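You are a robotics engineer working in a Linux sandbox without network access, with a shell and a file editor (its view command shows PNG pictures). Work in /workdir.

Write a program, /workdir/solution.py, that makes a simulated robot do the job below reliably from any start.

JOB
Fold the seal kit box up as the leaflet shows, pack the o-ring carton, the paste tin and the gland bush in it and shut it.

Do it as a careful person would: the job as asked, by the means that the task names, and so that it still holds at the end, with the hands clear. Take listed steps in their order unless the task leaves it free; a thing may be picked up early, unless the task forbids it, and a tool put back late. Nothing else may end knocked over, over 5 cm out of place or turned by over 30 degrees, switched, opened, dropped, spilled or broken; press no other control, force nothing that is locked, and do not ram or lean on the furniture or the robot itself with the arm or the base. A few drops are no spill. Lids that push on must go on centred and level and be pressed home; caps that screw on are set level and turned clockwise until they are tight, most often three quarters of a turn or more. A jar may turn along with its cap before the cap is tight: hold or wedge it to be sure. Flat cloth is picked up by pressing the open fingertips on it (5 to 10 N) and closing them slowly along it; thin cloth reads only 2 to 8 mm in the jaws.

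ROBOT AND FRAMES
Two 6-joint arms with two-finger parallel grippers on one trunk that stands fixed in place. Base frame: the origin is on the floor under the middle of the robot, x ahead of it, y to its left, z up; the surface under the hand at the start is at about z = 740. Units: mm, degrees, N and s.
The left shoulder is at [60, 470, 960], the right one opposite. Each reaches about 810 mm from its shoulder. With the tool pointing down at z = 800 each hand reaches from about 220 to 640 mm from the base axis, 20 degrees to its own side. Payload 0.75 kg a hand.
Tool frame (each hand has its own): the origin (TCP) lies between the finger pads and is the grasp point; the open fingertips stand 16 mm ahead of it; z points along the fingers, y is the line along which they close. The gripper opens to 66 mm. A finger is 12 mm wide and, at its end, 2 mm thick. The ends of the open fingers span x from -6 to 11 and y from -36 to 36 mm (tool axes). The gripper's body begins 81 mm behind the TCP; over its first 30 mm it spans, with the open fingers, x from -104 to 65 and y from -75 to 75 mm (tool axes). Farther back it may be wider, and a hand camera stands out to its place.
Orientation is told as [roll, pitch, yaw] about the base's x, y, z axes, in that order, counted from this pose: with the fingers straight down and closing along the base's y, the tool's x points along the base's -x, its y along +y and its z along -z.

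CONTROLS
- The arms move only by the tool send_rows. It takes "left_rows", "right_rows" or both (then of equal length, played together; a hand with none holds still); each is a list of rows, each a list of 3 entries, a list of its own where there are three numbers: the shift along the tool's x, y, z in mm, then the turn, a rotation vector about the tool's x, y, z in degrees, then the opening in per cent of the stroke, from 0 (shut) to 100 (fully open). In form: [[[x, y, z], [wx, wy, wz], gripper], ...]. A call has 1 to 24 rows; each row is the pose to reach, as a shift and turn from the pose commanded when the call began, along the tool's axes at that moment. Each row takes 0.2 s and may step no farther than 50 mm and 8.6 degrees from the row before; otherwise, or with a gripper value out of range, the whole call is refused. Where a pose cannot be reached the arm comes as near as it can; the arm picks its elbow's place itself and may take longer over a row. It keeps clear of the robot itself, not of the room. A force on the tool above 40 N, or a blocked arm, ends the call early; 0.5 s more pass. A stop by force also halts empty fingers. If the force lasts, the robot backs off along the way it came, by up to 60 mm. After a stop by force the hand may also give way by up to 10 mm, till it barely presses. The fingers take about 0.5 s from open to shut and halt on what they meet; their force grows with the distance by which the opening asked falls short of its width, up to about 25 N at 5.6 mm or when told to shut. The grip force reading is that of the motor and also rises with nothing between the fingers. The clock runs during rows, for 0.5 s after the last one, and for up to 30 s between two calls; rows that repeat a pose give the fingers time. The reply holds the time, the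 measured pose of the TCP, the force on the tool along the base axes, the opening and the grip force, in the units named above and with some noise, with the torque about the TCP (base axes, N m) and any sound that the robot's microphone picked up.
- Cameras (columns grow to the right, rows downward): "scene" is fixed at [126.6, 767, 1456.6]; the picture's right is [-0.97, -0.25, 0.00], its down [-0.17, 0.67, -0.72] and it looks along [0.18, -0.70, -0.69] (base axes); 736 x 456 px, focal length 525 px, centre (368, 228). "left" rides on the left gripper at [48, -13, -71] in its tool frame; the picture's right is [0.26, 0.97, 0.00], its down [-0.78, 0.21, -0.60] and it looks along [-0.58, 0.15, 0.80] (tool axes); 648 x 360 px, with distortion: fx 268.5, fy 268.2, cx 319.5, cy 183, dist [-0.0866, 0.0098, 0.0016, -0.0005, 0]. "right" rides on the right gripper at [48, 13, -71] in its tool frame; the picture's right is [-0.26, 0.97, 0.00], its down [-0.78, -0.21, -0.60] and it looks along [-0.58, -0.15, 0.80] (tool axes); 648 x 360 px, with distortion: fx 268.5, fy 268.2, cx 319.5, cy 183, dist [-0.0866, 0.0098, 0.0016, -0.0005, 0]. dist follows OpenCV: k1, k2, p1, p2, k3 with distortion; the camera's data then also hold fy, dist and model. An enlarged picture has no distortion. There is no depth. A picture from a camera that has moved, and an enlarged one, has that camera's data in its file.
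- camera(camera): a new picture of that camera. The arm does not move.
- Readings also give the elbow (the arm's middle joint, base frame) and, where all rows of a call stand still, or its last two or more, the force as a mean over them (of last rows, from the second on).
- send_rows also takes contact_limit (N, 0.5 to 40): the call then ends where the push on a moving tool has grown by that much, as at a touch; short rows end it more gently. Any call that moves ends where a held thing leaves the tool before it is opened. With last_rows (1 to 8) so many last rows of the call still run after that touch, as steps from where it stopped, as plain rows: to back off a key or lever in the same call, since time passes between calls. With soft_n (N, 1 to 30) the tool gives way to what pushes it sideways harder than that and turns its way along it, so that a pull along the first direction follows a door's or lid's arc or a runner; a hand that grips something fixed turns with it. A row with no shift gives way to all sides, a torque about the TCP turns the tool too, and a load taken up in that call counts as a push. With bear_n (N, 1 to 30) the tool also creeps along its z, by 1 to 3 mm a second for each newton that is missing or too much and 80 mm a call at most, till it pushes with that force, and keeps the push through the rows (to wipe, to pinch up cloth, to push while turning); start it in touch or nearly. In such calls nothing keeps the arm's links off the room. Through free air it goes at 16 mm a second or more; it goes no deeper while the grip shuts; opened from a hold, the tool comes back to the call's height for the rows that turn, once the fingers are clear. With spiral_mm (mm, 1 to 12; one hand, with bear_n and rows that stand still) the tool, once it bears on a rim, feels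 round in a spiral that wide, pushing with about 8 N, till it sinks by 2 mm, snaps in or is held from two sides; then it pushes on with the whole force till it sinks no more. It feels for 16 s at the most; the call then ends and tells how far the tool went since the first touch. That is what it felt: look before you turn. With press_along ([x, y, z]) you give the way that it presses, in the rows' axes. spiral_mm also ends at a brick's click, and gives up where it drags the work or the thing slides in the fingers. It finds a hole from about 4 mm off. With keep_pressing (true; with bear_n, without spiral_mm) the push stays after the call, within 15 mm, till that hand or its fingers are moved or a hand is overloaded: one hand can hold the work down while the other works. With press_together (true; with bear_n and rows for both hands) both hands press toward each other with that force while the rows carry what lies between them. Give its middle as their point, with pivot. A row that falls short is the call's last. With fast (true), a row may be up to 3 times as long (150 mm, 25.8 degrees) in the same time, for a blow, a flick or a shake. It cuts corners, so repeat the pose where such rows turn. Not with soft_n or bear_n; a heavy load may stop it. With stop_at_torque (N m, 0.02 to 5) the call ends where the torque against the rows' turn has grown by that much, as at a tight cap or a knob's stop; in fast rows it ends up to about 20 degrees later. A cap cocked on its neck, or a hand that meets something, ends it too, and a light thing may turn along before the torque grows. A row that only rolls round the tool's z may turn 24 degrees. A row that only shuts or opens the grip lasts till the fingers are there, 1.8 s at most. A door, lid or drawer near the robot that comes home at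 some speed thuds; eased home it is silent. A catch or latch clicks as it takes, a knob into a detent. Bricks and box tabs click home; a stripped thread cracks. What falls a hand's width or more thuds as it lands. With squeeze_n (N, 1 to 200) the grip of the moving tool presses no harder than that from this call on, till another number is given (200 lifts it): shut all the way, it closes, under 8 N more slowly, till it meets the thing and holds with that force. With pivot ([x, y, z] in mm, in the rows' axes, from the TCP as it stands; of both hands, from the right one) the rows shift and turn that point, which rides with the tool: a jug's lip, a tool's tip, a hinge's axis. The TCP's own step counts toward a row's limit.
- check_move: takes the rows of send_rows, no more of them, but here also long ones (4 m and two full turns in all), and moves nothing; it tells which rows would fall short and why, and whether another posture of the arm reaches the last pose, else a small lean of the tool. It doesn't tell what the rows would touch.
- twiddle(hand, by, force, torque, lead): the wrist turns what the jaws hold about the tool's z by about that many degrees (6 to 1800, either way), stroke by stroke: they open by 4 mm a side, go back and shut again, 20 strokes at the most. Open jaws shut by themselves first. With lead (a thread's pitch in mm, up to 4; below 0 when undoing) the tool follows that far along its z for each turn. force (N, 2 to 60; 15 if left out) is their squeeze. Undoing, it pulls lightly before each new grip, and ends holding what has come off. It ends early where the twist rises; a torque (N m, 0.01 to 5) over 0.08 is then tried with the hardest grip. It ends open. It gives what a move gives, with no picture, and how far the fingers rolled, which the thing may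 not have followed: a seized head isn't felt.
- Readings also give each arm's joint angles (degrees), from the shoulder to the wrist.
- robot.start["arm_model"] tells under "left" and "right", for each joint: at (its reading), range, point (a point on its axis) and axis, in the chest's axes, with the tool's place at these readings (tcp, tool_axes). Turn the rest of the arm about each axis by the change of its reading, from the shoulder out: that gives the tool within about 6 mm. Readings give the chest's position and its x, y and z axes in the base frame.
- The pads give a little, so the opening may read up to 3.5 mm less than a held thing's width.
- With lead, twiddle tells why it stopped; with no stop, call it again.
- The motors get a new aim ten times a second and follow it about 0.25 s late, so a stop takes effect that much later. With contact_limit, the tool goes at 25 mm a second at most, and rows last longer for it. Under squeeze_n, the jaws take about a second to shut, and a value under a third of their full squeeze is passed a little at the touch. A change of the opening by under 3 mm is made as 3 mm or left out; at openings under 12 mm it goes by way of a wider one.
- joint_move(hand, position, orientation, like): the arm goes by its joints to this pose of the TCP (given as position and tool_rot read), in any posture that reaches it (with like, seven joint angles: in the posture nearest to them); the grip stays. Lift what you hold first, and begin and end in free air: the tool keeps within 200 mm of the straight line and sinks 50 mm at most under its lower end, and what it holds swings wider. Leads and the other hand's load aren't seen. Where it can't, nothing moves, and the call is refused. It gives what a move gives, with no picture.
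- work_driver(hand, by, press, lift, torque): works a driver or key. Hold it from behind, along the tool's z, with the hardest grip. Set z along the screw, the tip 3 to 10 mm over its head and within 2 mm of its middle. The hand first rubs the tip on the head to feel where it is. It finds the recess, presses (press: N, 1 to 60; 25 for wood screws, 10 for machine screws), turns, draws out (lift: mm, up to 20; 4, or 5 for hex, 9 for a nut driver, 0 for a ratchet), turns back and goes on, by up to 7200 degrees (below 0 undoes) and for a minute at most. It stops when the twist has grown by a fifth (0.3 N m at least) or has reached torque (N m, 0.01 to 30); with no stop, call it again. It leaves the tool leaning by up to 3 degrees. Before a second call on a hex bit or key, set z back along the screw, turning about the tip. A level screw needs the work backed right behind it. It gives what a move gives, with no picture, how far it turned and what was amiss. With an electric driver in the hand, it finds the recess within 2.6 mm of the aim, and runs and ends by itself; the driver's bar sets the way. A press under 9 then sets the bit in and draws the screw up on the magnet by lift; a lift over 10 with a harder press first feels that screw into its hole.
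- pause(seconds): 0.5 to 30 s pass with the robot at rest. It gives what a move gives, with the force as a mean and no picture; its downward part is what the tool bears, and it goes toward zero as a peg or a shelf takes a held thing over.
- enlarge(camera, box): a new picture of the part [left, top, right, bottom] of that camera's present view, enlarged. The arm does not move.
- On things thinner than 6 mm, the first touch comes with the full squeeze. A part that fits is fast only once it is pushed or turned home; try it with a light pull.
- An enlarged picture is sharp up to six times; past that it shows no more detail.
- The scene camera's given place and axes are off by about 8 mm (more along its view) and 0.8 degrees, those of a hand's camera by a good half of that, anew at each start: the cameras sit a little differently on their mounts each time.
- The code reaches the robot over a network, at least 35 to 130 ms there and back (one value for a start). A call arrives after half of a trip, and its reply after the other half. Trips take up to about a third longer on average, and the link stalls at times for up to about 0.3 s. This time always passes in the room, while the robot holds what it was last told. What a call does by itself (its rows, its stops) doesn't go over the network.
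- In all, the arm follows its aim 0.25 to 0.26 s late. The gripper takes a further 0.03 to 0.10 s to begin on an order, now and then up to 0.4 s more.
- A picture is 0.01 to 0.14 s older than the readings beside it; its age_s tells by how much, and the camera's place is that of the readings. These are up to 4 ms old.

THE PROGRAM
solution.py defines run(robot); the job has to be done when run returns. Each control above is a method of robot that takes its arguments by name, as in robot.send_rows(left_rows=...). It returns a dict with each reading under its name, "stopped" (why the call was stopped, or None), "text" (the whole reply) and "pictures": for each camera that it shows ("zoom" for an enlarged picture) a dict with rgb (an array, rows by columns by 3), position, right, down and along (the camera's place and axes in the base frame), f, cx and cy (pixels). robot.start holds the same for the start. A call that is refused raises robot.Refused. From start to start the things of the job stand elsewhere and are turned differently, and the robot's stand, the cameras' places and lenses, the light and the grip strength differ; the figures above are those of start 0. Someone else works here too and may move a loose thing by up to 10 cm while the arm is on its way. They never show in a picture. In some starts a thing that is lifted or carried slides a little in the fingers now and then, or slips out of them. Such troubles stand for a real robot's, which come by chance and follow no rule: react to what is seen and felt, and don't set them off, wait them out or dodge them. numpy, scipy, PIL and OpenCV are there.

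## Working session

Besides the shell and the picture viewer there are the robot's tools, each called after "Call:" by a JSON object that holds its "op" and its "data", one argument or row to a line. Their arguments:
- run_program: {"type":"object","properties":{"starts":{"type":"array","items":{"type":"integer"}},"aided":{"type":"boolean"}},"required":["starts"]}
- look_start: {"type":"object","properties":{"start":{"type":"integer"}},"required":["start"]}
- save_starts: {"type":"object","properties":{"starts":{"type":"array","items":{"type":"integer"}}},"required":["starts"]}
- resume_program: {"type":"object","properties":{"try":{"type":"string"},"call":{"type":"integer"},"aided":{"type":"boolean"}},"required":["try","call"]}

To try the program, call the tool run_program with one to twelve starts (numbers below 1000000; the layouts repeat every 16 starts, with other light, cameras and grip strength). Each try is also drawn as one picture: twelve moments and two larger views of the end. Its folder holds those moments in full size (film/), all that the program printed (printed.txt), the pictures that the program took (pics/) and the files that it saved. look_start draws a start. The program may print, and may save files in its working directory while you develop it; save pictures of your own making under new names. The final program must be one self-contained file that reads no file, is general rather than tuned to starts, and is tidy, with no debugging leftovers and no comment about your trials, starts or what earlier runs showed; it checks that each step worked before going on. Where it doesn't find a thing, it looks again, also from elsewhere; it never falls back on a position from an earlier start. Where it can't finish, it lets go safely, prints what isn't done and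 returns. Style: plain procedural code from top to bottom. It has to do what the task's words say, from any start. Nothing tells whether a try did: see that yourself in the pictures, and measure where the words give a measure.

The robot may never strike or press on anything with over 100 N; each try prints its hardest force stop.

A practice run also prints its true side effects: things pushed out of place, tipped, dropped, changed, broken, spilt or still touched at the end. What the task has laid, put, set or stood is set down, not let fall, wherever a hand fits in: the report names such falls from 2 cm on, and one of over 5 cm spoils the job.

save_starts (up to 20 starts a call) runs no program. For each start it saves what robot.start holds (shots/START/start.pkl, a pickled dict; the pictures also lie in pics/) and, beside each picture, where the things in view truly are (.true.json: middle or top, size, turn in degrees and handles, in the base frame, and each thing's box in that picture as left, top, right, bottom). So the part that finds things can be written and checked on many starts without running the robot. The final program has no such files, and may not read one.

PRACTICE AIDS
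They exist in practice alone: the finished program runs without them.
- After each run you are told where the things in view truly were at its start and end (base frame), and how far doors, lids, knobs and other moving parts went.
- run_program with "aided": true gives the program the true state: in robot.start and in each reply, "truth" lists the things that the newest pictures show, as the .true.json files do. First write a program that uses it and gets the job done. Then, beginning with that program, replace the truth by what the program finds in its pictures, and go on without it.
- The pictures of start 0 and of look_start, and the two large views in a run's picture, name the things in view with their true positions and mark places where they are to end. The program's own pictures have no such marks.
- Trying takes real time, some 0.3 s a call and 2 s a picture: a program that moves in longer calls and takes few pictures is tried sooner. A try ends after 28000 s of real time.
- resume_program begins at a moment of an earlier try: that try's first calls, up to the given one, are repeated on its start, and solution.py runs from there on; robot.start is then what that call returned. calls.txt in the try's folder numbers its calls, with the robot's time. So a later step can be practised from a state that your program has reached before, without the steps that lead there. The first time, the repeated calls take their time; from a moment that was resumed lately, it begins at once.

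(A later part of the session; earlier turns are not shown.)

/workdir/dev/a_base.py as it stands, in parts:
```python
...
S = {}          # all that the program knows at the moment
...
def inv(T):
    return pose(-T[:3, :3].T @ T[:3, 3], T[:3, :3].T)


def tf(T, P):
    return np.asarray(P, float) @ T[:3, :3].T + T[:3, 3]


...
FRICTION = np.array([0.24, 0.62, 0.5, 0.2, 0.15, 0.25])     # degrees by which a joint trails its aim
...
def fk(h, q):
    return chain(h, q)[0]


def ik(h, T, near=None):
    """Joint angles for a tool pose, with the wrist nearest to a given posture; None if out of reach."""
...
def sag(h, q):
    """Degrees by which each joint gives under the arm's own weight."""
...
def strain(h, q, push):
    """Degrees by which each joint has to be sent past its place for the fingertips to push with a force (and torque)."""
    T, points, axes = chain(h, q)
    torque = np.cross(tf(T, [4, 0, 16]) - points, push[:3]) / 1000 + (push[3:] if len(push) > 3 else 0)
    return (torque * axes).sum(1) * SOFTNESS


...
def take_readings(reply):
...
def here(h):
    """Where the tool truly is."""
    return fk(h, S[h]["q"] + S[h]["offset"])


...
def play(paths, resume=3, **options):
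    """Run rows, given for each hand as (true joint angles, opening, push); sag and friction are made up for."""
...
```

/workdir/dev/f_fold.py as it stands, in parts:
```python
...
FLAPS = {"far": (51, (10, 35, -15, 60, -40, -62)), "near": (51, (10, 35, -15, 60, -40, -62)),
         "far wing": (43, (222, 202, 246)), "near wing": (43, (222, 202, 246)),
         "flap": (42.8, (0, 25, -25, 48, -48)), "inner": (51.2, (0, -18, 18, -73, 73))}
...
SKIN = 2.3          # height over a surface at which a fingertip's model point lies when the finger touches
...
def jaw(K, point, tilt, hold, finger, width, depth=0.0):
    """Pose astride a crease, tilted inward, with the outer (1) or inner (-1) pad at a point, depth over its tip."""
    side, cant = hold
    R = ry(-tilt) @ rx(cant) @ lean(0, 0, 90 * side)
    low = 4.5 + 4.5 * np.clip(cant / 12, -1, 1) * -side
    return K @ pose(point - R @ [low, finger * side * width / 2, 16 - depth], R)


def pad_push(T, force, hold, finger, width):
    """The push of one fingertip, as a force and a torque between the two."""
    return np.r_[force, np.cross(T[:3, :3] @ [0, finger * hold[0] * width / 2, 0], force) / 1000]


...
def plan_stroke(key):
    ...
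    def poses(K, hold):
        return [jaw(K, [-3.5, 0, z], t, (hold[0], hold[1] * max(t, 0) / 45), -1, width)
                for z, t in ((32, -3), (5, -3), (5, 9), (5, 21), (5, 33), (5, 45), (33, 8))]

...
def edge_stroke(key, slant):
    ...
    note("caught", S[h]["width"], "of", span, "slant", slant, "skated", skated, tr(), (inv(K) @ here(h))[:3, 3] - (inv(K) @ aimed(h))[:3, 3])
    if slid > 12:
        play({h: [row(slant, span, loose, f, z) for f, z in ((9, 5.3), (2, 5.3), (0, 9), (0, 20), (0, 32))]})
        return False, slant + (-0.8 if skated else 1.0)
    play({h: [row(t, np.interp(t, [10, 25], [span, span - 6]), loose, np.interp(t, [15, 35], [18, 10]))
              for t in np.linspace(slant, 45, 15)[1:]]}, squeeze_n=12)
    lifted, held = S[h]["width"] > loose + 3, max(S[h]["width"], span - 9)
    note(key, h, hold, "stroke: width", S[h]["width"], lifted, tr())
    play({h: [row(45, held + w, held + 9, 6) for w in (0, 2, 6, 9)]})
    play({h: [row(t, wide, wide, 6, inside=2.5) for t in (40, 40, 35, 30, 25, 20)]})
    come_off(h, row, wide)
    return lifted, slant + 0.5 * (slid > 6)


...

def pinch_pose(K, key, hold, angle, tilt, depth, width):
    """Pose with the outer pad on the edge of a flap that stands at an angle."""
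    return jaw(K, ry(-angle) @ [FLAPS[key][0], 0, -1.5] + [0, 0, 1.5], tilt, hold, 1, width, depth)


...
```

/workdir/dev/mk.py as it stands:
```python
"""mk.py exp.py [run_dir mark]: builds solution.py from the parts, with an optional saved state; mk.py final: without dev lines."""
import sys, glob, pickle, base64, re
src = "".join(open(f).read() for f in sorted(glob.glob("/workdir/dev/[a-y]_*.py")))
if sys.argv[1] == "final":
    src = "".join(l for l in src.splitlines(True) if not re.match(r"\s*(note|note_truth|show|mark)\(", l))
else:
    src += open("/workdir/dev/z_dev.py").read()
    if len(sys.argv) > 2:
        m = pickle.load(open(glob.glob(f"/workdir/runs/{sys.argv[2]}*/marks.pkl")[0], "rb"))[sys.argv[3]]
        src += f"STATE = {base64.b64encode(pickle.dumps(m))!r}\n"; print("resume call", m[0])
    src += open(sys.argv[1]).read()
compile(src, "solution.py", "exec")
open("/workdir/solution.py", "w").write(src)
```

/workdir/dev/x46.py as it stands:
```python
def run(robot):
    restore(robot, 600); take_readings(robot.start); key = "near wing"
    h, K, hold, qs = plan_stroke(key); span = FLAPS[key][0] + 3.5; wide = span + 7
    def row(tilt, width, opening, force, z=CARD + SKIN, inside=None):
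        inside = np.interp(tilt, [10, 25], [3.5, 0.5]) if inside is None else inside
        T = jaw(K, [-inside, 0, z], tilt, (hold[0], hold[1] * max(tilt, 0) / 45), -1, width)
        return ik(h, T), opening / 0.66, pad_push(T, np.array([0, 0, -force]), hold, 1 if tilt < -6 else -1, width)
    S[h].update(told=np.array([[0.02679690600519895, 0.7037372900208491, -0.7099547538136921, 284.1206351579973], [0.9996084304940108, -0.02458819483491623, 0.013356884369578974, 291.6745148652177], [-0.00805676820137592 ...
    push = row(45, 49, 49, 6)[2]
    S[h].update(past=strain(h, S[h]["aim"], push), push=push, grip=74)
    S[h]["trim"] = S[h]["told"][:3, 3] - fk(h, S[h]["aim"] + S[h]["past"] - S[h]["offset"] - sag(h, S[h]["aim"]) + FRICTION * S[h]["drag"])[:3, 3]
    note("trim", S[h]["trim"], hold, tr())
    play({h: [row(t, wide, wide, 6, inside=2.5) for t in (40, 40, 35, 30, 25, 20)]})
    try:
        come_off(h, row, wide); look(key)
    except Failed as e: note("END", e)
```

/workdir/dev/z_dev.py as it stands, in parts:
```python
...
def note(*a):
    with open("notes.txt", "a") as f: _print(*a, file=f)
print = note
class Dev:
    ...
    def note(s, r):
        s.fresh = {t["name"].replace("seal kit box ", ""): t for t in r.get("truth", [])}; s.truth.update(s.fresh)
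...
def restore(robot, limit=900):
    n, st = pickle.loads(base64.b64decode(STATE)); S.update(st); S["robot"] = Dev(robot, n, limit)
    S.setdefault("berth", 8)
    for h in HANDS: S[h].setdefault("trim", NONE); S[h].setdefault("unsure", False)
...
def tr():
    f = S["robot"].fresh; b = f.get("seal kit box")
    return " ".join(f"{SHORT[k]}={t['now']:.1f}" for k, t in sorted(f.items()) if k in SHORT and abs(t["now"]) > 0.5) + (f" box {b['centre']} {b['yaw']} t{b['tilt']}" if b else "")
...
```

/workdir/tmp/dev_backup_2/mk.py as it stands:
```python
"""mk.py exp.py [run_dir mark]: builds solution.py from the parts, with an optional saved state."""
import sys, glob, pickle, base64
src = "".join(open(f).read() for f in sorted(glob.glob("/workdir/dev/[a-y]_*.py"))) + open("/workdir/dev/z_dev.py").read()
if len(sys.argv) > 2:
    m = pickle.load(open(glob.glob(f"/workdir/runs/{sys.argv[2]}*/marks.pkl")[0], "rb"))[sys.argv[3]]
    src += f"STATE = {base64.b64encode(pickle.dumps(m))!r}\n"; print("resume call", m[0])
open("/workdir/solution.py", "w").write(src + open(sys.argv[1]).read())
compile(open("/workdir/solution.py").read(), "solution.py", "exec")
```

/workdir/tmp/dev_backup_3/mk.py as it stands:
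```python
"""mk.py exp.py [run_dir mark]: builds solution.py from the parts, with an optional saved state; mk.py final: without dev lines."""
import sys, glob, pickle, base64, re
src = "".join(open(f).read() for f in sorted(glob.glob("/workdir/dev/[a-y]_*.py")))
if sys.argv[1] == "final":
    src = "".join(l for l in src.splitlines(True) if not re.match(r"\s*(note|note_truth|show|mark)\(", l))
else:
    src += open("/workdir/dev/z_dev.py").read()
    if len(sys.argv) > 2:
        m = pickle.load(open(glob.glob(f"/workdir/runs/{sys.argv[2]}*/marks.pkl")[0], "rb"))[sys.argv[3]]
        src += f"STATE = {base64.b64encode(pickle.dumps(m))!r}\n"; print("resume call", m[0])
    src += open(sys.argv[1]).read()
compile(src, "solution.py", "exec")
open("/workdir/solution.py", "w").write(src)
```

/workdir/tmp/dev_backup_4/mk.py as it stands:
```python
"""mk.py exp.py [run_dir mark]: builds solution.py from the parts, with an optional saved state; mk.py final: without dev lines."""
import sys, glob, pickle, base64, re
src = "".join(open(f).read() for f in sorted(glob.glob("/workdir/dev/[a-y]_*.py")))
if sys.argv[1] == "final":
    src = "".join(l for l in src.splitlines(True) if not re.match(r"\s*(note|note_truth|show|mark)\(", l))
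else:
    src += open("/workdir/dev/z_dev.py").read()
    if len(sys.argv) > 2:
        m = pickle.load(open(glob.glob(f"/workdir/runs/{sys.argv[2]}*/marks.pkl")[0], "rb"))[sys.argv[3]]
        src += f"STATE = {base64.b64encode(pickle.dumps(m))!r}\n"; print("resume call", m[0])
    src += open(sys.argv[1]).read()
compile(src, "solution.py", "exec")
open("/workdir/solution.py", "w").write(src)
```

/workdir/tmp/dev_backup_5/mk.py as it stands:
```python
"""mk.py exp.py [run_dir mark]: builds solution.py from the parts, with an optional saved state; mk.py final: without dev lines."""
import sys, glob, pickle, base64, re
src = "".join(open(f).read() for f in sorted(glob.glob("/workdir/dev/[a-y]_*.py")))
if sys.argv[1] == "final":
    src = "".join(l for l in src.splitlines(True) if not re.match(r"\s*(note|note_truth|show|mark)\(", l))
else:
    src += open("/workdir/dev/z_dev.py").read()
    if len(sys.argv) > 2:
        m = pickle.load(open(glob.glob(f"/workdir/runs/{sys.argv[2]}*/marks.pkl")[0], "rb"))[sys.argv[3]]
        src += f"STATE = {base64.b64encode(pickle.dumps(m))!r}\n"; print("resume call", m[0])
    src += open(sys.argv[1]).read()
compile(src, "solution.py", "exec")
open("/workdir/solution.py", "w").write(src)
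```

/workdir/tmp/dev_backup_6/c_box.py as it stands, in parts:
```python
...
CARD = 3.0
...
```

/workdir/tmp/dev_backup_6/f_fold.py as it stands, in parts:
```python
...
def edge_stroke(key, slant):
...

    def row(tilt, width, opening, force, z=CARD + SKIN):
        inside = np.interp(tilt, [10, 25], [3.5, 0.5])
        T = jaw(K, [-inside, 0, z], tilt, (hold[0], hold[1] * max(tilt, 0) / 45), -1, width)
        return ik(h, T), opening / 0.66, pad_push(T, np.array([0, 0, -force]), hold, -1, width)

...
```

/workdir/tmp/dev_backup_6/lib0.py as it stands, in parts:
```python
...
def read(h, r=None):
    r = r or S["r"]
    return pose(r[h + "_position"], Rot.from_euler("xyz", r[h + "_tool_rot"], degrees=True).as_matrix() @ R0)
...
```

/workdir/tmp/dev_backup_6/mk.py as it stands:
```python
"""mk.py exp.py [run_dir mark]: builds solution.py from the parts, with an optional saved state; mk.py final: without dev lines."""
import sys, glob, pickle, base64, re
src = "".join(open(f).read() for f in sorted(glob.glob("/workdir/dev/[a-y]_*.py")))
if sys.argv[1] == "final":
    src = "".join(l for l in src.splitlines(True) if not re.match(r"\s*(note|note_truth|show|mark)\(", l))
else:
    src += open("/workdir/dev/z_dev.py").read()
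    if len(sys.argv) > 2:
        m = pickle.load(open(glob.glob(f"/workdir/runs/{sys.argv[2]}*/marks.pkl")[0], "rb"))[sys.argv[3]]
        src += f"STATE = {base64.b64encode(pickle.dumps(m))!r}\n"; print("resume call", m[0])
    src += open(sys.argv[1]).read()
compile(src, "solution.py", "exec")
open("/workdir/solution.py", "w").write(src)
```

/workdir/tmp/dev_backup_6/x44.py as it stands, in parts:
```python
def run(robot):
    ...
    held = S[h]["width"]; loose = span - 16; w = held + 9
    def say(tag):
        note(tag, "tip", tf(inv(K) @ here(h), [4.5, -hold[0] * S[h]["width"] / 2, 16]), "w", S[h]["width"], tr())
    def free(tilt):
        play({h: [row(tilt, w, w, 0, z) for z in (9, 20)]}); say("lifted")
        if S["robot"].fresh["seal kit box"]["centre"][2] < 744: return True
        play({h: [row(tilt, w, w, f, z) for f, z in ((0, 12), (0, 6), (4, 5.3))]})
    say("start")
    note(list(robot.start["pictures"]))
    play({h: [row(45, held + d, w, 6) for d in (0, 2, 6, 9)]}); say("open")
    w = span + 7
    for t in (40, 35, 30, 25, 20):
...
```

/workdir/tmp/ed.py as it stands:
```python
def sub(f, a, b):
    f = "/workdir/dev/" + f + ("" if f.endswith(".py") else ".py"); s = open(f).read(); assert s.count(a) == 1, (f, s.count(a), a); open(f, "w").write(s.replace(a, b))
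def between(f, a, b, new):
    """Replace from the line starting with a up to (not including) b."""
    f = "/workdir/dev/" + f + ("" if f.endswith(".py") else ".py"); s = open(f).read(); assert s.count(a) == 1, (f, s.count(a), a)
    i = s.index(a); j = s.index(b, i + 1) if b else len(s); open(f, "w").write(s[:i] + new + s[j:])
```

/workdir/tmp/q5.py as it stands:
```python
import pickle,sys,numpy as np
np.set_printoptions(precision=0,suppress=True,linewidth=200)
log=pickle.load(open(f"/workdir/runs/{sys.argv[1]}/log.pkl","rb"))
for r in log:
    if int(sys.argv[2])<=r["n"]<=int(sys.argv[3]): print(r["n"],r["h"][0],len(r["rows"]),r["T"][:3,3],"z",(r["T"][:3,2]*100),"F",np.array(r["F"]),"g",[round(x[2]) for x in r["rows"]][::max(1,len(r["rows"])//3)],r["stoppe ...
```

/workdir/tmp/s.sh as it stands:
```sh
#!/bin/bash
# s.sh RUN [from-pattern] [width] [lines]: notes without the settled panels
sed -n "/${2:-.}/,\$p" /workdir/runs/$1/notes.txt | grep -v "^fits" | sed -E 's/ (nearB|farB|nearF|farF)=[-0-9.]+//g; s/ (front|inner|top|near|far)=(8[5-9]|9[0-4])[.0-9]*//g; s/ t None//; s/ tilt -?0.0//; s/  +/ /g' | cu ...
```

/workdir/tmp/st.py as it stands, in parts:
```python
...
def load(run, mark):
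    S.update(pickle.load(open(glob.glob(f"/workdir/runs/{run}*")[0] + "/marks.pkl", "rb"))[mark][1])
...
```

```bash
cd /workdir && tmp/s.sh 077_start139 . 230 30; python3 - <<'E'
import pickle,numpy as np
np.set_printoptions(precision=1,suppress=True,linewidth=200)
print(open("runs/077_start139/calls.txt").read()[-2200:])
E
```

```text
trim [ 2.7 -5.1 1.9] (-1, 0) back=36.3 nearW=19.6 farW=85.5 box [385.0, 95.0, 793.0] 4.0 t36
off: width 25.0 back=36.5 nearW=20.9 lid=-3.8 farW=85.5 box [320.0, 86.0, 864.0] 4.0 t55
END the box was lost from sight
56 903.4 s send_rows
357 908.8 s send_rows
358 909.8 s send_rows
359 930.4 s pause
360 933.4 s send_rows
361 935.8 s send_rows
362 939.6 s send_rows
363 939.7 s enlarge
364 941.9 s send_rows
365 942.0 s enlarge
366 947.7 s send_rows
367 948.9 s send_rows
368 950.1 s send_rows
369 951.5 s send_rows
370 958.3 s send_rows
371 961.9 s send_rows
372 963.3 s send_rows
373 965.7 s send_rows
374 967.7 s send_rows
375 968.9 s send_rows
376 970.1 s send_rows
377 971.5 s send_rows
378 978.8 s send_rows
379 982.2 s send_rows
380 983.6 s send_rows
381 986.0 s send_rows
382 989.3 s send_rows
383 989.4 s enlarge
384 991.5 s send_rows
385 991.6 s enlarge
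386 995.5 s send_rows
387 996.5 s send_rows
388 997.7 s send_rows
389 998.9 s send_rows
390 1000.1 s send_rows
391 1001.5 s send_rows
392 1005.1 s send_rows
393 1008.1 s send_rows
394 1009.7 s send_rows
395 1010.7 s send_rows
396 1011.7 s send_rows
397 1013.2 s send_rows
398 1015.0 s send_rows
399 1016.6 s pause
400 1018.1 s send_rows
401 1021.2 s pause
402 1022.3 s send_rows
403 1025.4 s pause
404 1026.4 s send_rows
405 1029.5 s pause
406 1030.5 s send_rows
407 1033.6 s pause
408 1034.6 s send_rows
409 1037.7 s pause
410 1038.7 s send_rows
411 1040.2 s send_rows
412 1041.2 s send_rows
413 1042.2 s send_rows
414 1044.6 s send_rows
415 1046.8 s send_rows
416 1049.7 s send_rows
417 1049.8 s enlarge
418 1051.9 s send_rows
419 1052.0 s enlarge
420 1055.4 s send_rows
421 1056.6 s send_rows
422 1057.8 s send_rows
423 1059.0 s send_rows
424 1060.5 s send_rows
425 1067.3 s send_rows
426 1070.7 s send_rows
427 1072.1 s send_rows
428 1073.9 s send_rows
429 1078.3 s send_rows
430 1081.2 s send_rows
431 1081.3 s enlarge
432 1083.4 s send_rows
433 1083.5 s enlarge
434 1088.0 s send_rows
435 1088.1 s camera
436 1090.5 s send_rows
437 1090.6 s enlarge
438 1092.9 s send_rows
439 1093.0 s enlarge
440 1095.2 s send_rows
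441 1099.7 s send_rows
442 1099.8 s enlarge
443 1108.9 s send_rows
444 1111.5 s send_rows
445 1111.6 s camera
446 1113.8 s send_rows
447 1113.9 s enlarge
448 1116.1 s send_rows
449 1116.2 s enlarge
450 1118.3 s send_rows
451 1123.5 s send_rows
452 1123.6 s enlarge
453 1132.3 s send_rows
454 1135.0 s send_rows
455 1135.1 s camera
```

```bash
cd /workdir && ls runs/077_start139 runs/077_start139/pics runs/077_start139/film | head -70
```

```text
runs/077_start139:
calls.txt
film
film.png
notes.txt
pics
printed.txt
solution.py
view_0423.pkl
view_0425.pkl
view_0427.pkl
view_0429.pkl
view_0431.pkl
view_0434.pkl
view_0437.pkl
view_0439.pkl
view_0441.pkl
view_0444.pkl
view_0447.pkl

runs/077_start139/film:
00_1052s.png
01_1052s.png
02_1052s.png
03_1109s.png
04_1109s.png
05_1109s.png
06_1109s.png
07_1109s.png
08_1109s.png
09_1135s.png
10_1135s.png
11_1135s.png

runs/077_start139/pics:
489_zoom.json
489_zoom.png
491_zoom.json
491_zoom.png
493_left.json
493_left.png
495_zoom.json
495_zoom.png
497_zoom.json
497_zoom.png
500_zoom.json
500_zoom.png
504_left.json
504_left.png
506_zoom.json
506_zoom.png
508_zoom.json
508_zoom.png
511_zoom.json
511_zoom.png
514_left.json
514_left.png
```

View /workdir/runs/077_start139/pics/493_left.png

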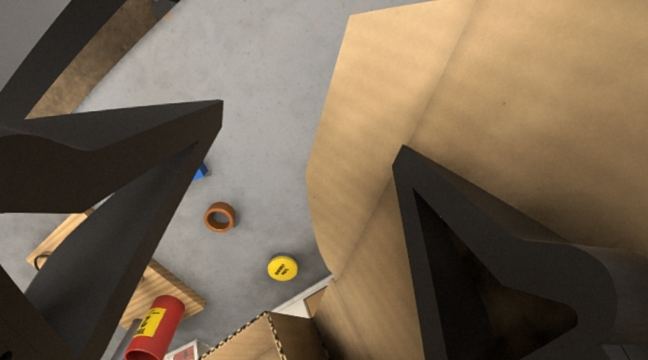

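View /workdir/runs/077_start139/film/09_1135s.png

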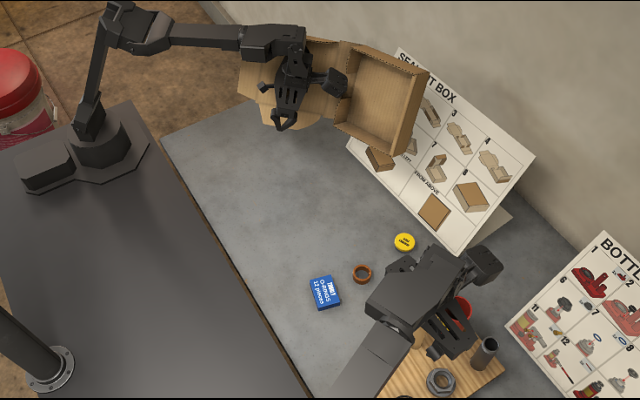

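```bash
cd /workdir && python3 - <<'E'
s=open("dev/x46.py").read()
a=s.index("    play({h: [row(t, wide")
s=s[:a]+'''    def say(tag):
        note(tag, "tip", tf(inv(K) @ here(h), [4.5, -hold[0] * S[h]["width"] / 2, 16]), "w", S[h]["width"], tr())
    say("start")
    play({h: [row(45, 49, 49, 0, z) for z in (7, 12, 12)]}); say("lifted")
    for w in (35, 20, 12, 6, 0):
        play({h: [row(45, w, w, 0, 12)] * 3}, squeeze_n=200); say(f"w{w}")
    play({h: [row(45, 0, 0, 0, 12)] * 3}); say("shut")
    play({h: [row(45, 0, 0, 0, z) for z in (20, 30, 30)]}); say("up")
    play({h: [row(45, 0, 20, 0, z) for z in (30, 30, 30)]}); say("open")
'''
open("dev/x47.py","w").write(s)
E
python3 dev/mk.py dev/x47.py 075_start139 look19
```

```text
resume call 419
```

Call:
{"op": "resume_program", "data": {
  "try": "075_start139",
  "call": 427,
  "aided": true
}}

```text
start 139: the program ran to its end; ended at 1083 s after 9 calls; force stops 0; side effects: kit box lid is still touched; picture: runs/078_start139/film.png
truly, at the start (base frame, mm): seal kit box middle [429.0, 153.0, 741.0], turned 0.0 degrees; o-ring carton middle [336.0, -106.0, 750.0], turned -105.0 degrees; seal kit box inside top [429.0, 155.0, 743.0], turned 0.0 degrees; paste tin middle [562.0, -99.0, 749.0], turned 111.0 degrees; gland bush middle [432.0, -113.0, 750.0], turned 32.0 degrees; seal kit box inner wall middle [428.0, -12.0, 741.0], turned to -0.0 degrees (shut 90.0, open 0.0); seal kit box wall top middle [428.0, 17.0, 741.0], turned to -0.0 degrees (shut 90.0, open 0.0); seal kit box left front ear middle [316.0, 46.0, 741.0], turned to -0.0 degrees (shut 90.0, open 0.0); jack ram middle [432.0, -307.0, 820.0], turned -90.0 degrees; seal kit box front wall middle [428.0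, 46.0, 741.0], turned to -0.0 degrees (shut 90.0, open 0.0); seal kit box left side middle [317.0, 154.0, 741.0], turned to 0.0 degrees (shut 90.0, open 0.0); wiper ring middle [344.0, -309.0, 769.0], turned -90.0 degrees; seal kit box left back ear middle [317.0, 260.0, 741.0], turned to 0.0 degrees (shut 90.0, open 0.0); seal kit box back wall middle [429.0, 260.0, 741.0], turned to -0.0 degrees (shut 90.0, open 0.0); oil tank middle [512.0, -317.0, 808.0], turned -90.0 degrees; seal kit box right front ear middle [540.0, 45.0, 741.0], turned to -0.0 degrees (shut 90.0, open 0.0)
truly, at the end (base frame, mm): seal kit box middle [386.0, 86.0, 806.0], turned 4.0 degrees; o-ring carton middle [336.0, -106.0, 750.0], turned -105.0 degrees; paste tin middle [562.0, -99.0, 749.0], turned 111.0 degrees; gland bush middle [432.0, -113.0, 750.0], turned 32.0 degrees; seal kit box left lid wing middle [279.0, 283.0, 765.0], turned to 19.6 degrees (shut 90.0, open 0.0); seal kit box lid middle [379.0, 286.0, 774.0], turned to -5.1 degrees (shut 90.0, open 0.0); seal kit box lid flap middle [373.0, 383.0, 775.0], turned to 0.4 degrees (shut 90.0, open 0.0); seal kit box left back ear middle [326.0, 165.0, 783.0], turned to 87.5 degrees (shut 90.0, open 0.0); seal kit box back wall middle [386.0, 184.0, 771.0], turned to 33.3 degrees (shut 90.0, open 0.0); seal kit box right lid wing middle [458.0, 294.0, 807.0], turned to 85.3 degrees (shut 90.0, open 0.0); seal kit box right back ear middle [441.0, 172.0, 801.0], turned to 86.9 degrees (shut 90.0, open 0.0); seal kit box left side middle [297.0, 92.0, 814.0], turned to 90.0 degrees (shut 90.0, open 0.0); seal kit box right side middle [467.0, 103.0, 842.0], turned to 89.8 degrees (shut 90.0, open 0.0); jack ram middle [432.0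, -307.0, 820.0], turned -90.0 degrees; seal kit box wall top middle [376.0, 39.0, 886.0], turned to 91.5 degrees (shut 90.0, open 0.0); seal kit box front wall middle [381.0, 25.0, 866.0], turned to 89.4 degrees (shut 90.0, open 0.0)
truly, parts that move: seal kit box inner wall turns from 90 (shut) to 0 (open) degrees: -0 at the start, -0 to -0 on the way, -0 at the end; seal kit box wall top turns from 90 (shut) to 0 (open) degrees: -0 at the start, -0 to 91.5 on the way, 91.5 at the end; seal kit box left front ear turns from 90 (shut) to 0 (open) degrees: -0 at the start, -0 to -0 on the way, -0 at the end; seal kit box front wall turns from 90 (shut) to 0 (open) degrees: -0 at the start, -0 to 89.4 on the way, 89.4 at the end; seal kit box left side turns from 90 (shut) to 0 (open) degrees: 0 at the start, 0 to 90 on the way, 90 at the end; seal kit box left back ear turns from 90 (shut) to 0 (open) degrees: 0 at the start, 0 to 87.6 on the way, 87.5 at the end; seal kit box back wall turns from 90 (shut) to 0 (open) degrees: -0 at the start, -0 to 36.3 on the way, 33.3 at the end; seal kit box right front ear turns from 90 (shut) to 0 (open) degrees: -0 at the start, -0 to -0 on the way, -0 at the end
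```

```bash
cd /workdir && tmp/s.sh 078_start139 . 200 30
```

```text
trim [ 2.7 -5.1 1.9] (-1, 0) back=36.3 nearW=19.6 farW=85.5 box [385.0, 95.0, 793.0] 4.0 t36
start tip [-3.4 0.6 4.7] w 48.5 back=36.3 nearW=19.6 farW=85.5 box [385.0, 95.0, 793.0] 4.0 t36
lifted tip [-2.6 2.1 13.4] w 48.8 back=36.2 nearW=19.6 lid=-4.3 farW=85.5 box [382.0, 89.0, 797.0] 4.0 t32
w35 tip [-3.4 2.9 13.2] w 35.0 back=35.7 nearW=19.6 lid=-5.1 farW=85.4 box [378.0, 87.0, 799.0] 3.0 t32
w20 tip [-2.8 3.5 13.3] w 20.0 back=35.1 nearW=19.6 lid=-5.1 farW=85.4 box [379.0, 86.0, 797.0] 4.0 t31
w12 tip [-2.8 3.2 13.6] w 12.0 back=34.8 nearW=19.6 lid=-5.2 farW=85.4 box [380.0, 86.0, 795.0] 3.0 t30
w6 tip [-3.4 2.9 12.6] w 6.2 back=34.6 nearW=19.6 lid=-5.2 farW=85.4 box [382.0, 86.0, 792.0] 3.0 t30
w0 tip [-2.7 2.8 13.2] w 0.0 back=34.2 nearW=19.6 lid=-4.8 farW=85.4 box [383.0, 86.0, 789.0] 4.0 t29
shut tip [-2.9 2.7 13.1] w 0.0 back=33.9 nearW=19.6 lid=-4.7 farW=85.4 box [385.0, 87.0, 787.0] 4.0 t29
up tip [-2.8 2.6 30.8] w 0.0 back=33.5 nearW=19.6 lid=-5.2 farW=85.3 box [384.0, 86.0, 803.0] 4.0 t28
open tip [-9.6 2.1 24.6] w 20.0 back=33.3 nearW=19.6 lid=-5.2 farW=85.3 box [386.0, 86.0, 806.0] 4.0 t29
```

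```bash
cd /workdir && python3 - <<'E'
import pickle
log=pickle.load(open("runs/075_start139/log.pkl","rb"))
r=[r for r in log if r["n"]==426][0]
head=f'''def run(robot):
    restore(robot, 600); take_readings(robot.start); key = "near wing"
    h, K, hold, qs = plan_stroke(key); span = FLAPS[key][0] + 3.5; wide = span + 7; loose = span - 16
    def row(tilt, width, opening, force, z=CARD + SKIN, inside=None):
        inside = np.interp(tilt, [10, 25], [3.5, 0.5]) if inside is None else inside
        T = jaw(K, [-inside, 0, z], tilt, (hold[0], hold[1] * max(tilt, 0) / 45), -1, width)
        return ik(h, T), opening / 0.66, pad_push(T, np.array([0, 0, -force]), hold, 1 if tilt < -6 else -1, width)
    S[h].update(told=np.array({r["told"].tolist()}), aim=np.array({r["aim"].tolist()}), drag=np.array({r["drag"].tolist()}))
    push = row(45, span - 6, loose, 10)[2]
    S[h].update(past=strain(h, S[h]["aim"], push), push=push, grip=loose / 0.66)
    S[h]["trim"] = S[h]["told"][:3, 3] - fk(h, S[h]["aim"] + S[h]["past"] - S[h]["offset"] - sag(h, S[h]["aim"]) + FRICTION * S[h]["drag"])[:3, 3]
    def say(tag):
        f = S["robot"].fresh; P = [tf(inv(K) @ S["M"], f[k]["pivot"]) for k in ("left lid wing",) if k in f]
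        note(tag, "tip", tf(inv(K) @ here(h), [4.5, -hold[0] * S[h]["width"] / 2, 16]), "w", S[h]["width"], "piv", *P, tr())
        return P[0][2] if P else 99
    say("start"); held = S[h]["width"]
'''
open("dev/x48h.txt","w").write(head)
open("dev/x48.py","w").write(head+'''    play({h: [row(45, held, loose, f, z) for f, z in ((5, 5.3), (0, 5.3), (0, 8), (0, 8))]}); say("unloaded")
    play({h: [row(45, held + w, held + 9, 0, 9) for w in (0, 2, 6, 9)]}); say("open")
    w = held + 9
    def free(tilt, w):
        play({h: [row(tilt, w, w, 0, z) for z in (9, 16, 16)]})
        if say("lifted") < 4: return True
        play({h: [row(tilt, w, w, f, z) for f, z in ((0, 10), (0, 6), (4, 5.3))]}); say("down")
    if free(45, w): return
    play({h: [row(45, w, w, 25)] * 3}); say("press")
    if free(45, w): return
    play({h: [row(t, w, w, 15) for t in (48, 52, 56, 60, 60)]}); say("over")
    if free(60, w): return
    play({h: [row(t, w, w, 15) for t in (55, 50, 45, 40, 35, 30, 25, 20, 20)]}); say("back")
    if free(20, w): return
    play({h: [row(t, w, w, 15) for t in (15, 10, 5, 0, 0)]}); say("upright")
    if free(0, w): return
''')
E
python3 dev/mk.py dev/x48.py 075_start139 look19
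```

```text
resume call 419
```

Call:
{"op": "resume_program", "data": {
  "try": "075_start139",
  "call": 426,
  "aided": true
}}

```text
start 139: the program ran to its end; ended at 1076 s after 4 calls; force stops 0; side effects: none; picture: runs/079_start139/film.png
truly, at the start (base frame, mm): seal kit box middle [429.0, 153.0, 741.0], turned 0.0 degrees; o-ring carton middle [336.0, -106.0, 750.0], turned -105.0 degrees; seal kit box inside top [429.0, 155.0, 743.0], turned 0.0 degrees; paste tin middle [562.0, -99.0, 749.0], turned 111.0 degrees; gland bush middle [432.0, -113.0, 750.0], turned 32.0 degrees; seal kit box inner wall middle [428.0, -12.0, 741.0], turned to -0.0 degrees (shut 90.0, open 0.0); seal kit box wall top middle [428.0, 17.0, 741.0], turned to -0.0 degrees (shut 90.0, open 0.0); seal kit box left front ear middle [316.0, 46.0, 741.0], turned to -0.0 degrees (shut 90.0, open 0.0); jack ram middle [432.0, -307.0, 820.0], turned -90.0 degrees; seal kit box front wall middle [428.0, 46.0, 741.0], turned to -0.0 degrees (shut 90.0, open 0.0); seal kit box left side middle [317.0, 154.0, 741.0], turned to 0.0 degrees (shut 90.0, open 0.0); wiper ring middle [344.0, -309.0, 769.0], turned -90.0 degrees; seal kit box left back ear middle [317.0, 260.0, 741.0], turned to 0.0 degrees (shut 90.0, open 0.0); seal kit box back wall middle [429.0, 260.0, 741.0], turned to -0.0 degrees (shut 90.0, open 0.0); oil tank middle [512.0, -317.0, 808.0], turned -90.0 degrees; seal kit box right front ear middle [540.0, 45.0, 741.0], turned to -0.0 degrees (shut 90.0, open 0.0)
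truly, at the end (base frame, mm): seal kit box middle [385.0, 93.0, 790.0], turned 3.0 degrees; o-ring carton middle [336.0, -106.0, 750.0], turned -105.0 degrees; seal kit box inside top [384.0, 96.0, 790.0], turned 3.0 degrees; paste tin middle [562.0, -99.0, 749.0], turned 111.0 degrees; gland bush middle [432.0, -113.0, 750.0], turned 32.0 degrees; seal kit box left lid wing middle [273.0, 284.0, 748.0], turned to 20.3 degrees (shut 90.0, open 0.0); seal kit box lid middle [374.0, 287.0, 742.0], turned to -0.3 degrees (shut 90.0, open 0.0); seal kit box left back ear middle [322.0, 169.0, 763.0], turned to 87.6 degrees (shut 90.0, open 0.0); seal kit box lid flap middle [369.0, 384.0, 742.0], turned to 0.4 degrees (shut 90.0, open 0.0); seal kit box back wall middle [379.0, 185.0, 742.0], turned to 36.3 degrees (shut 90.0, open 0.0); seal kit box right lid wing middle [457.0, 295.0, 761.0], turned to 85.4 degrees (shut 90.0, open 0.0); seal kit box left side middle [297.0, 104.0, 810.0], turned to 90.0 degrees (shut 90.0, open 0.0); seal kit box right back ear middle [438.0, 176.0, 763.0], turned to 87.3 degrees (shut 90.0, open 0.0); seal kit box right side middle [470.0, 113.0, 810.0], turned to 89.8 degrees (shut 90.0, open 0.0); seal kit box wall top middle [386.0, 60.0, 877.0], turned to 91.5 degrees (shut 90.0, open 0.0); seal kit box inner wall middle [387.0, 48.0, 854.0], turned to 87.7 degrees (shut 90.0, open 0.0)
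truly, parts that move: seal kit box inner wall turns from 90 (shut) to 0 (open) degrees: -0 at the start, -0 to 87.7 on the way, 87.7 at the end; seal kit box wall top turns from 90 (shut) to 0 (open) degrees: -0 at the start, -0 to 91.5 on the way, 91.5 at the end; seal kit box left front ear turns from 90 (shut) to 0 (open) degrees: -0 at the start, -0 to -0 on the way, -0 at the end; seal kit box front wall turns from 90 (shut) to 0 (open) degrees: -0 at the start, -0 to -0 on the way, -0 at the end; seal kit box left side turns from 90 (shut) to 0 (open) degrees: 0 at the start, 0 to 90 on the way, 90 at the end; seal kit box left back ear turns from 90 (shut) to 0 (open) degrees: 0 at the start, 0 to 87.6 on the way, 87.6 at the end; seal kit box back wall turns from 90 (shut) to 0 (open) degrees: -0 at the start, -0 to 36.4 on the way, 36.3 at the end; seal kit box right front ear turns from 90 (shut) to 0 (open) degrees: -0 at the start, -0 to -0 on the way, -0 at the end
```

```bash
cd /workdir && tmp/s.sh 079_start139 . 200 30
```

```text
start tip [ 0.3 -2.1 5.4] w 39.8 piv [ 0.6 11.1 1. ] back=36.3 nearW=48.4 farW=85.5 box [382.0, 97.0, 790.0] 4.0 t36
stopped: stopped in row 4 (left hand): the held thing left the tool; the commanded pose is now the measured one
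unloaded tip [-2.4 5. 12.9] w 30.8 piv [-3.2 14.4 2. ] back=36.3 nearW=20.3 farW=85.4 box [385.0, 93.0, 790.0] 3.0 t36
open tip [-1.7 5.3 10.3] w 48.8 piv [-3.2 14.4 2. ] back=36.3 nearW=20.3 farW=85.4 box [385.0, 93.0, 790.0] 3.0 t36
lifted tip [-1.3 4.7 16.8] w 48.8 piv [-3.2 14.4 2. ] back=36.3 nearW=20.3 farW=85.4 box [385.0, 93.0, 790.0] 3.0 t36
```

```bash
cd /workdir && python3 - <<'E'
import pickle
m=pickle.load(open("runs/071_start120/marks.pkl","rb"))
print({k:v[0] for k,v in m.items() if 100<v[0]<150})
E
python3 tmp/q5.py 071_start120 130 141 | cut -c1-200; tmp/s.sh 074_start120 . 170 12
```

```text
{'look3': 116, 'far': 116, 'look4': 126, 'hook': 138}
130 l 7 [265. 184. 758.] z [   6.    3. -100.] F [-5.  3. 17.] g [58, 58, 58, 58] None [ 55.  25. 121.  -4.  33. -22.]
131 l 14 [286. 194. 766.] z [-68.  -4. -73.] F [-6.  3.  4.] g [58, 58, 58, 58] None [ 35.  44.  95.  30.  79. -62.]
132 l 7 [284. 192. 803.] z [-69.  -5. -72.] F [ 5. -4. -4.] g [83, 83, 83, 83] None [ 35.  39.  96.  30.  82. -60.]
133 l 12 [268. 180. 789.] z [   8.    2. -100.] F [ 4. -4. -3.] g [93, 93, 93] None [ 56.  21. 121.  -4.  37. -22.]
134 l 3 [266. 181. 769.] z [   8.    1. -100.] F [ 1. -1.  2.] g [93, 93, 93] None [ 55.  24. 122.  -4.  34. -22.]
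135 l 3 [266. 182. 768.] z [   8.    1. -100.] F [0. 1. 2.] g [93, 93, 93] None [ 55.  24. 122.  -4.  34. -22.]
136 l 4 [264. 184. 758.] z [   7.    2. -100.] F [ 3. -2. 18.] g [93, 93, 93, 93] None [ 55.  25. 122.  -4.  33. -22.]
137 l 7 [267. 185. 758.] z [   6.    3. -100.] F [-5.  4. 21.] g [58, 58, 58, 58] None [ 55.  25. 121.  -4.  33. -22.]
138 l 14 [284. 196. 769.] z [-68.  -4. -73.] F [-6.  5. 11.] g [58, 58, 58, 58] None [ 35.  44.  95.  30.  79. -62.]
139 l 7 [281. 194. 802.] z [-69.  -5. -72.] F [ 5. -3. -5.] g [86, 86, 86, 86] None [ 35.  39.  96.  30.  82. -60.]
140 l 13 [ 328.  203. 1010.] z [ -8.  15. -98.] F [ 1.  1. -4.] g [100, 100, 100, 100] None [45. 11. 87.  1. 92.  2.]
start tip [-0.8 -1.1 5.4] w 47.7 near=55.3 box [380.0, 199.0, 741.0] 10.0 t0
[]
open tip [-3.4 0.5 5.2] w 56.6 back=0.6 nearW=0.9 near=23.5 box [382.0, 199.0, 745.0] 10.0 t2
t40 tip [-4. 0.8 5.7] w 61.1 nearW=0.9 near=23.5 box [383.0, 199.0, 741.0] 10.0 t0
t35 tip [-3.9 0.6 5.6] w 61.4 nearW=0.9 near=23.5 box [383.0, 199.0, 741.0] 10.0 t0
t30 tip [-3.9 0.5 5.4] w 61.4 nearW=0.9 near=23.5 box [383.0, 199.0, 741.0] 10.0 t0
t25 tip [-3.5 0.6 5.4] w 61.4 nearW=0.9 near=23.5 box [383.0, 199.0, 741.0] 10.0 t0
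t20 tip [-3.3 0.2 5.2] w 61.4 nearW=0.9 near=23.5 box [383.0, 199.0, 741.0] 10.0 t0
lifted tip [-1.5 1.1 22.2] w 61.4 nearW=0.9 near=23.5 box [383.0, 199.0, 742.0] 10.0 t0
```

```bash
cd /workdir && python3 - <<'E'
exec(open("/workdir/tmp/ed.py").read())
import inspect
print(open("/workdir/tmp/ed.py").read())
E
cp -r dev tmp/dev_backup_7
python3 - <<'E'
s=open("/workdir/dev/x44.py").read()
a=s.index("    def free(tilt)")
s=s[:a]+'''    say("start"); wide = span + 7
    play({h: [row(45, held, loose, f, z) for f, z in ((5, 5.3), (0, 5.3), (0, 8))] + [row(t, wide, wide, 0, z, 2) for t, z in ((45, 10), (45, 14), (40, 22), (35, 33))]})
    say("off")
'''
open("/workdir/dev/x49.py","w").write(s)
E
python3 dev/mk.py dev/x49.py 071_start120 hook
```

```text
def sub(f, a, b):
    f = "/workdir/dev/" + f + ("" if f.endswith(".py") else ".py"); s = open(f).read(); assert s.count(a) == 1, (f, s.count(a), a); open(f, "w").write(s.replace(a, b))
def between(f, a, b, new):
    """Replace from the line starting with a up to (not including) b."""
    f = "/workdir/dev/" + f + ("" if f.endswith(".py") else ".py"); s = open(f).read(); assert s.count(a) == 1, (f, s.count(a), a)
    i = s.index(a); j = s.index(b, i + 1) if b else len(s); open(f, "w").write(s[:i] + new + s[j:])

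resume call 138
```

Call:
{"op": "resume_program", "data": {
  "try": "071_start120",
  "call": 138,
  "aided": true
}}

```text
start 120: the program ran to its end; ended at 302 s after 1 calls; force stops 0; side effects: none; picture: runs/080_start120/film.png
truly, at the start (base frame, mm): seal kit box middle [327.0, 69.0, 741.0], turned 11.0 degrees; o-ring carton middle [529.0, -208.0, 750.0], turned 18.0 degrees; seal kit box inside top [326.0, 71.0, 743.0], turned 11.0 degrees; paste tin middle [356.0, -185.0, 749.0], turned -154.0 degrees; gland bush middle [249.0, -192.0, 750.0], turned -139.0 degrees; jack ram middle [382.0, -307.0, 820.0], turned -90.0 degrees; oil tank middle [462.0, -317.0, 808.0], turned -90.0 degrees; ram cylinder middle [466.0, -407.0, 805.0], turned -90.0 degrees; wiper ring middle [294.0, -309.0, 769.0], turned -90.0 degrees; top nut middle [374.0, -399.0, 771.0], turned -90.0 degrees; jack parts board middle [374.0, -359.0, 755.0], turned -90.0 degrees; seal kit box front wall middle [347.0, -36.0, 741.0], turned to -0.0 degrees (shut 90.0, open 0.0); seal kit box right side middle [437.0, 90.0, 741.0], turned to 0.0 degrees (shut 90.0, open 0.0); tank o-ring middle [282.0, -404.0, 769.0], turned -90.0 degrees; seal kit box back wall middle [307.0, 175.0, 741.0], turned to -0.0 degrees (shut 90.0, open 0.0); seal kit box wall top middle [352.0, -64.0, 741.0], turned to -0.0 degrees (shut 90.0, open 0.0)
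truly, at the end (base frame, mm): seal kit box middle [386.0, 197.0, 742.0], turned 10.0 degrees; o-ring carton middle [529.0, -208.0, 750.0], turned 18.0 degrees; seal kit box inside top [386.0, 198.0, 743.0], turned 10.0 degrees; paste tin middle [356.0, -185.0, 749.0], turned -154.0 degrees; gland bush middle [249.0, -192.0, 750.0], turned -139.0 degrees; seal kit box left side middle [278.0, 177.0, 752.0], turned to 24.6 degrees (shut 90.0, open 0.0); seal kit box left back ear middle [260.0, 282.0, 752.0], turned to 0.2 degrees (shut 90.0, open 0.0); seal kit box left front ear middle [298.0, 71.0, 752.0], turned to 0.6 degrees (shut 90.0, open 0.0); seal kit box back wall middle [368.0, 302.0, 742.0], turned to 0.0 degrees (shut 90.0, open 0.0); seal kit box front wall middle [405.0, 91.0, 742.0], turned to 0.2 degrees (shut 90.0, open 0.0); seal kit box wall top middle [410.0, 62.0, 742.0], turned to -0.0 degrees (shut 90.0, open 0.0); seal kit box right side middle [472.0, 212.0, 767.0], turned to 88.4 degrees (shut 90.0, open 0.0); seal kit box left lid wing middle [249.0, 388.0, 742.0], turned to 0.1 degrees (shut 90.0, open 0.0); seal kit box inner wall middle [415.0, 34.0, 742.0], turned to -0.0 degrees (shut 90.0, open 0.0); seal kit box right back ear middle [462.0, 317.0, 767.0], turned to -17.3 degrees (shut 90.0, open 0.0); seal kit box lid middle [350.0, 403.0, 742.0], turned to -0.0 degrees (shut 90.0, open 0.0)
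truly, parts that move: seal kit box front wall turns from 90 (shut) to 0 (open) degrees: -0 at the start, -0 to 0.3 on the way, 0.2 at the end; seal kit box right side turns from 90 (shut) to 0 (open) degrees: 0 at the start, 0 to 88.4 on the way, 88.4 at the end; seal kit box back wall turns from 90 (shut) to 0 (open) degrees: -0 at the start, -0 to -0 on the way, 0 at the end; seal kit box wall top turns from 90 (shut) to 0 (open) degrees: -0 at the start, -0 to -0 on the way, -0 at the end; seal kit box left side turns from 90 (shut) to 0 (open) degrees: 55.3 at the start, 24.6 to 55.3 on the way, 24.6 at the end; seal kit box left back ear turns from 90 (shut) to 0 (open) degrees: 0.2 at the start, 0.2 to 0.2 on the way, 0.2 at the end; seal kit box left front ear turns from 90 (shut) to 0 (open) degrees: 0.6 at the start, 0.6 to 0.6 on the way, 0.6 at the end; seal kit box inner wall turns from 90 (shut) to 0 (open) degrees: -0 at the start, -0 to -0 on the way, -0 at the end
```

```bash
cd /workdir && tmp/s.sh 080_start120 . 200 30
```

```text
start tip [-0.8 -1.1 5.4] w 47.7 near=55.3 box [380.0, 199.0, 741.0] 10.0 t0
off tip [-3.8 1.5 35.4] w 61.8 near=24.6 box [386.0, 197.0, 742.0] 10.0 t0
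```

```bash
cd /workdir && python3 - <<'E'
exec(open("/workdir/tmp/ed.py").read())
between("f_fold", "    play({h: [row(45, held + w, held + 9, 6) for w in (0, 2, 6, 9)]})", "def pinch_pose", '''    # The weight comes off before the fingers open, or the inner one would dig into the crease.
    play({h: [row(45, held, loose, f, z) for f, z in ((5, 5.3), (0, 5.3), (0, 8))] +
             [row(t, wide, wide, 0, z) for t, z in ((45, 10), (45, 14), (40, 22), (35, 33))]})
    note("off", tr())
    return lifted, slant + 0.5 * (slid > 6)


''')
sub("f_fold", "(5, 45), (33, 8))]", "(5, 45), (33, 35))]")
sub("f_fold", '''    def row(tilt, width, opening, force, z=CARD + SKIN, inside=None):
        inside = np.interp(tilt, [10, 25], [3.5, 0.5]) if inside is None else inside
        T = jaw(K, [-inside, 0, z], tilt, (hold[0], hold[1] * max(tilt, 0) / 45), -1, width)
''', '''    def row(tilt, width, opening, force, z=CARD + SKIN):
        T = jaw(K, [-np.interp(tilt, [10, 25], [3.5, 0.5]), 0, z], tilt, (hold[0], hold[1] * max(tilt, 0) / 45), -1, width)
''')
E
sed -n '/^def edge_stroke/,/^def pinch_pose/p' dev/f_fold.py | head -50; git -C /workdir status 2>/dev/null | head -1; diff <(sed -n '/^def edge_stroke/,/^def pinch_pose/p' tmp/dev_backup_6/f_fold.py) <(sed -n '/^def edge_stroke/,/^def pinch_pose/p' dev/f_fold.py) | grep -n "pad_push"
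```

```text
def edge_stroke(key, slant):
    """Lift a flat flap: one fingertip holds the card down at the crease, the other takes the edge up by friction.

    Tells whether the edge stayed on the finger to the end, and the hand's slant for a next try."""
    h, K, hold, qs = with_room(lambda: plan_stroke(key))
    span = FLAPS[key][0] + 3.5
    wide, loose = span + 7, span - 16

    def row(tilt, width, opening, force, z=CARD + SKIN):
        T = jaw(K, [-np.interp(tilt, [10, 25], [3.5, 0.5]), 0, z], tilt, (hold[0], hold[1] * max(tilt, 0) / 45), -1, width)
        return ik(h, T), opening / 0.66, pad_push(T, np.array([0, 0, -force]), hold, 1 if tilt < -6 else -1, width)

    park(OTHER[h])
    go(h, qs[0], wide / 0.66)
    play({h: [row(slant, wide, wide, 0, z) for z in (22, 13, 13)]})
    settle(h)
    play({h: [row(slant, wide, wide, f, z) for f, z in ((0, 9), (2, 5.3), (8, 5.3), (18, 5.3))]})
    play({h: [row(slant, w, loose, 18) for w in np.linspace(wide, span, 5)] + [row(slant, span, loose, 18)] * 2}, squeeze_n=12)
    slid = span - S[h]["width"]
    skated = tf(inv(K) @ here(h), [4.5, hold[0] * S[h]["width"] / 2, 16])[0] < span - 12
    note("caught", S[h]["width"], "of", span, "slant", slant, "skated", skated, tr(), (inv(K) @ here(h))[:3, 3] - (inv(K) @ aimed(h))[:3, 3])
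    if slid > 12:
        play({h: [row(slant, span, loose, f, z) for f, z in ((9, 5.3), (2, 5.3), (0, 9), (0, 20), (0, 32))]})
        return False, slant + (-0.8 if skated else 1.0)
    play({h: [row(t, np.interp(t, [10, 25], [span, span - 6]), loose, np.interp(t, [15, 35], [18, 10]))
              for t in np.linspace(slant, 45, 15)[1:]]}, squeeze_n=12)
    lifted, held = S[h]["width"] > loose + 3, max(S[h]["width"], span - 9)
    note(key, h, hold, "stroke: width", S[h]["width"], lifted, tr())
    # The weight comes off before the fingers open, or the inner one would dig into the crease.
    play({h: [row(45, held, loose, f, z) for f, z in ((5, 5.3), (0, 5.3), (0, 8))] +
             [row(t, wide, wide, 0, z) for t, z in ((45, 10), (45, 14), (40, 22), (35, 33))]})
    note("off", tr())
    return lifted, slant + 0.5 * (slid > 6)


def pinch_pose(K, key, hold, angle, tilt, depth, width):
4:<         return ik(h, T), opening / 0.66, pad_push(T, np.array([0, 0, -force]), hold, -1, width)
7:>         return ik(h, T), opening / 0.66, pad_push(T, np.array([0, 0, -force]), hold, 1 if tilt < -6 else -1, width)
```

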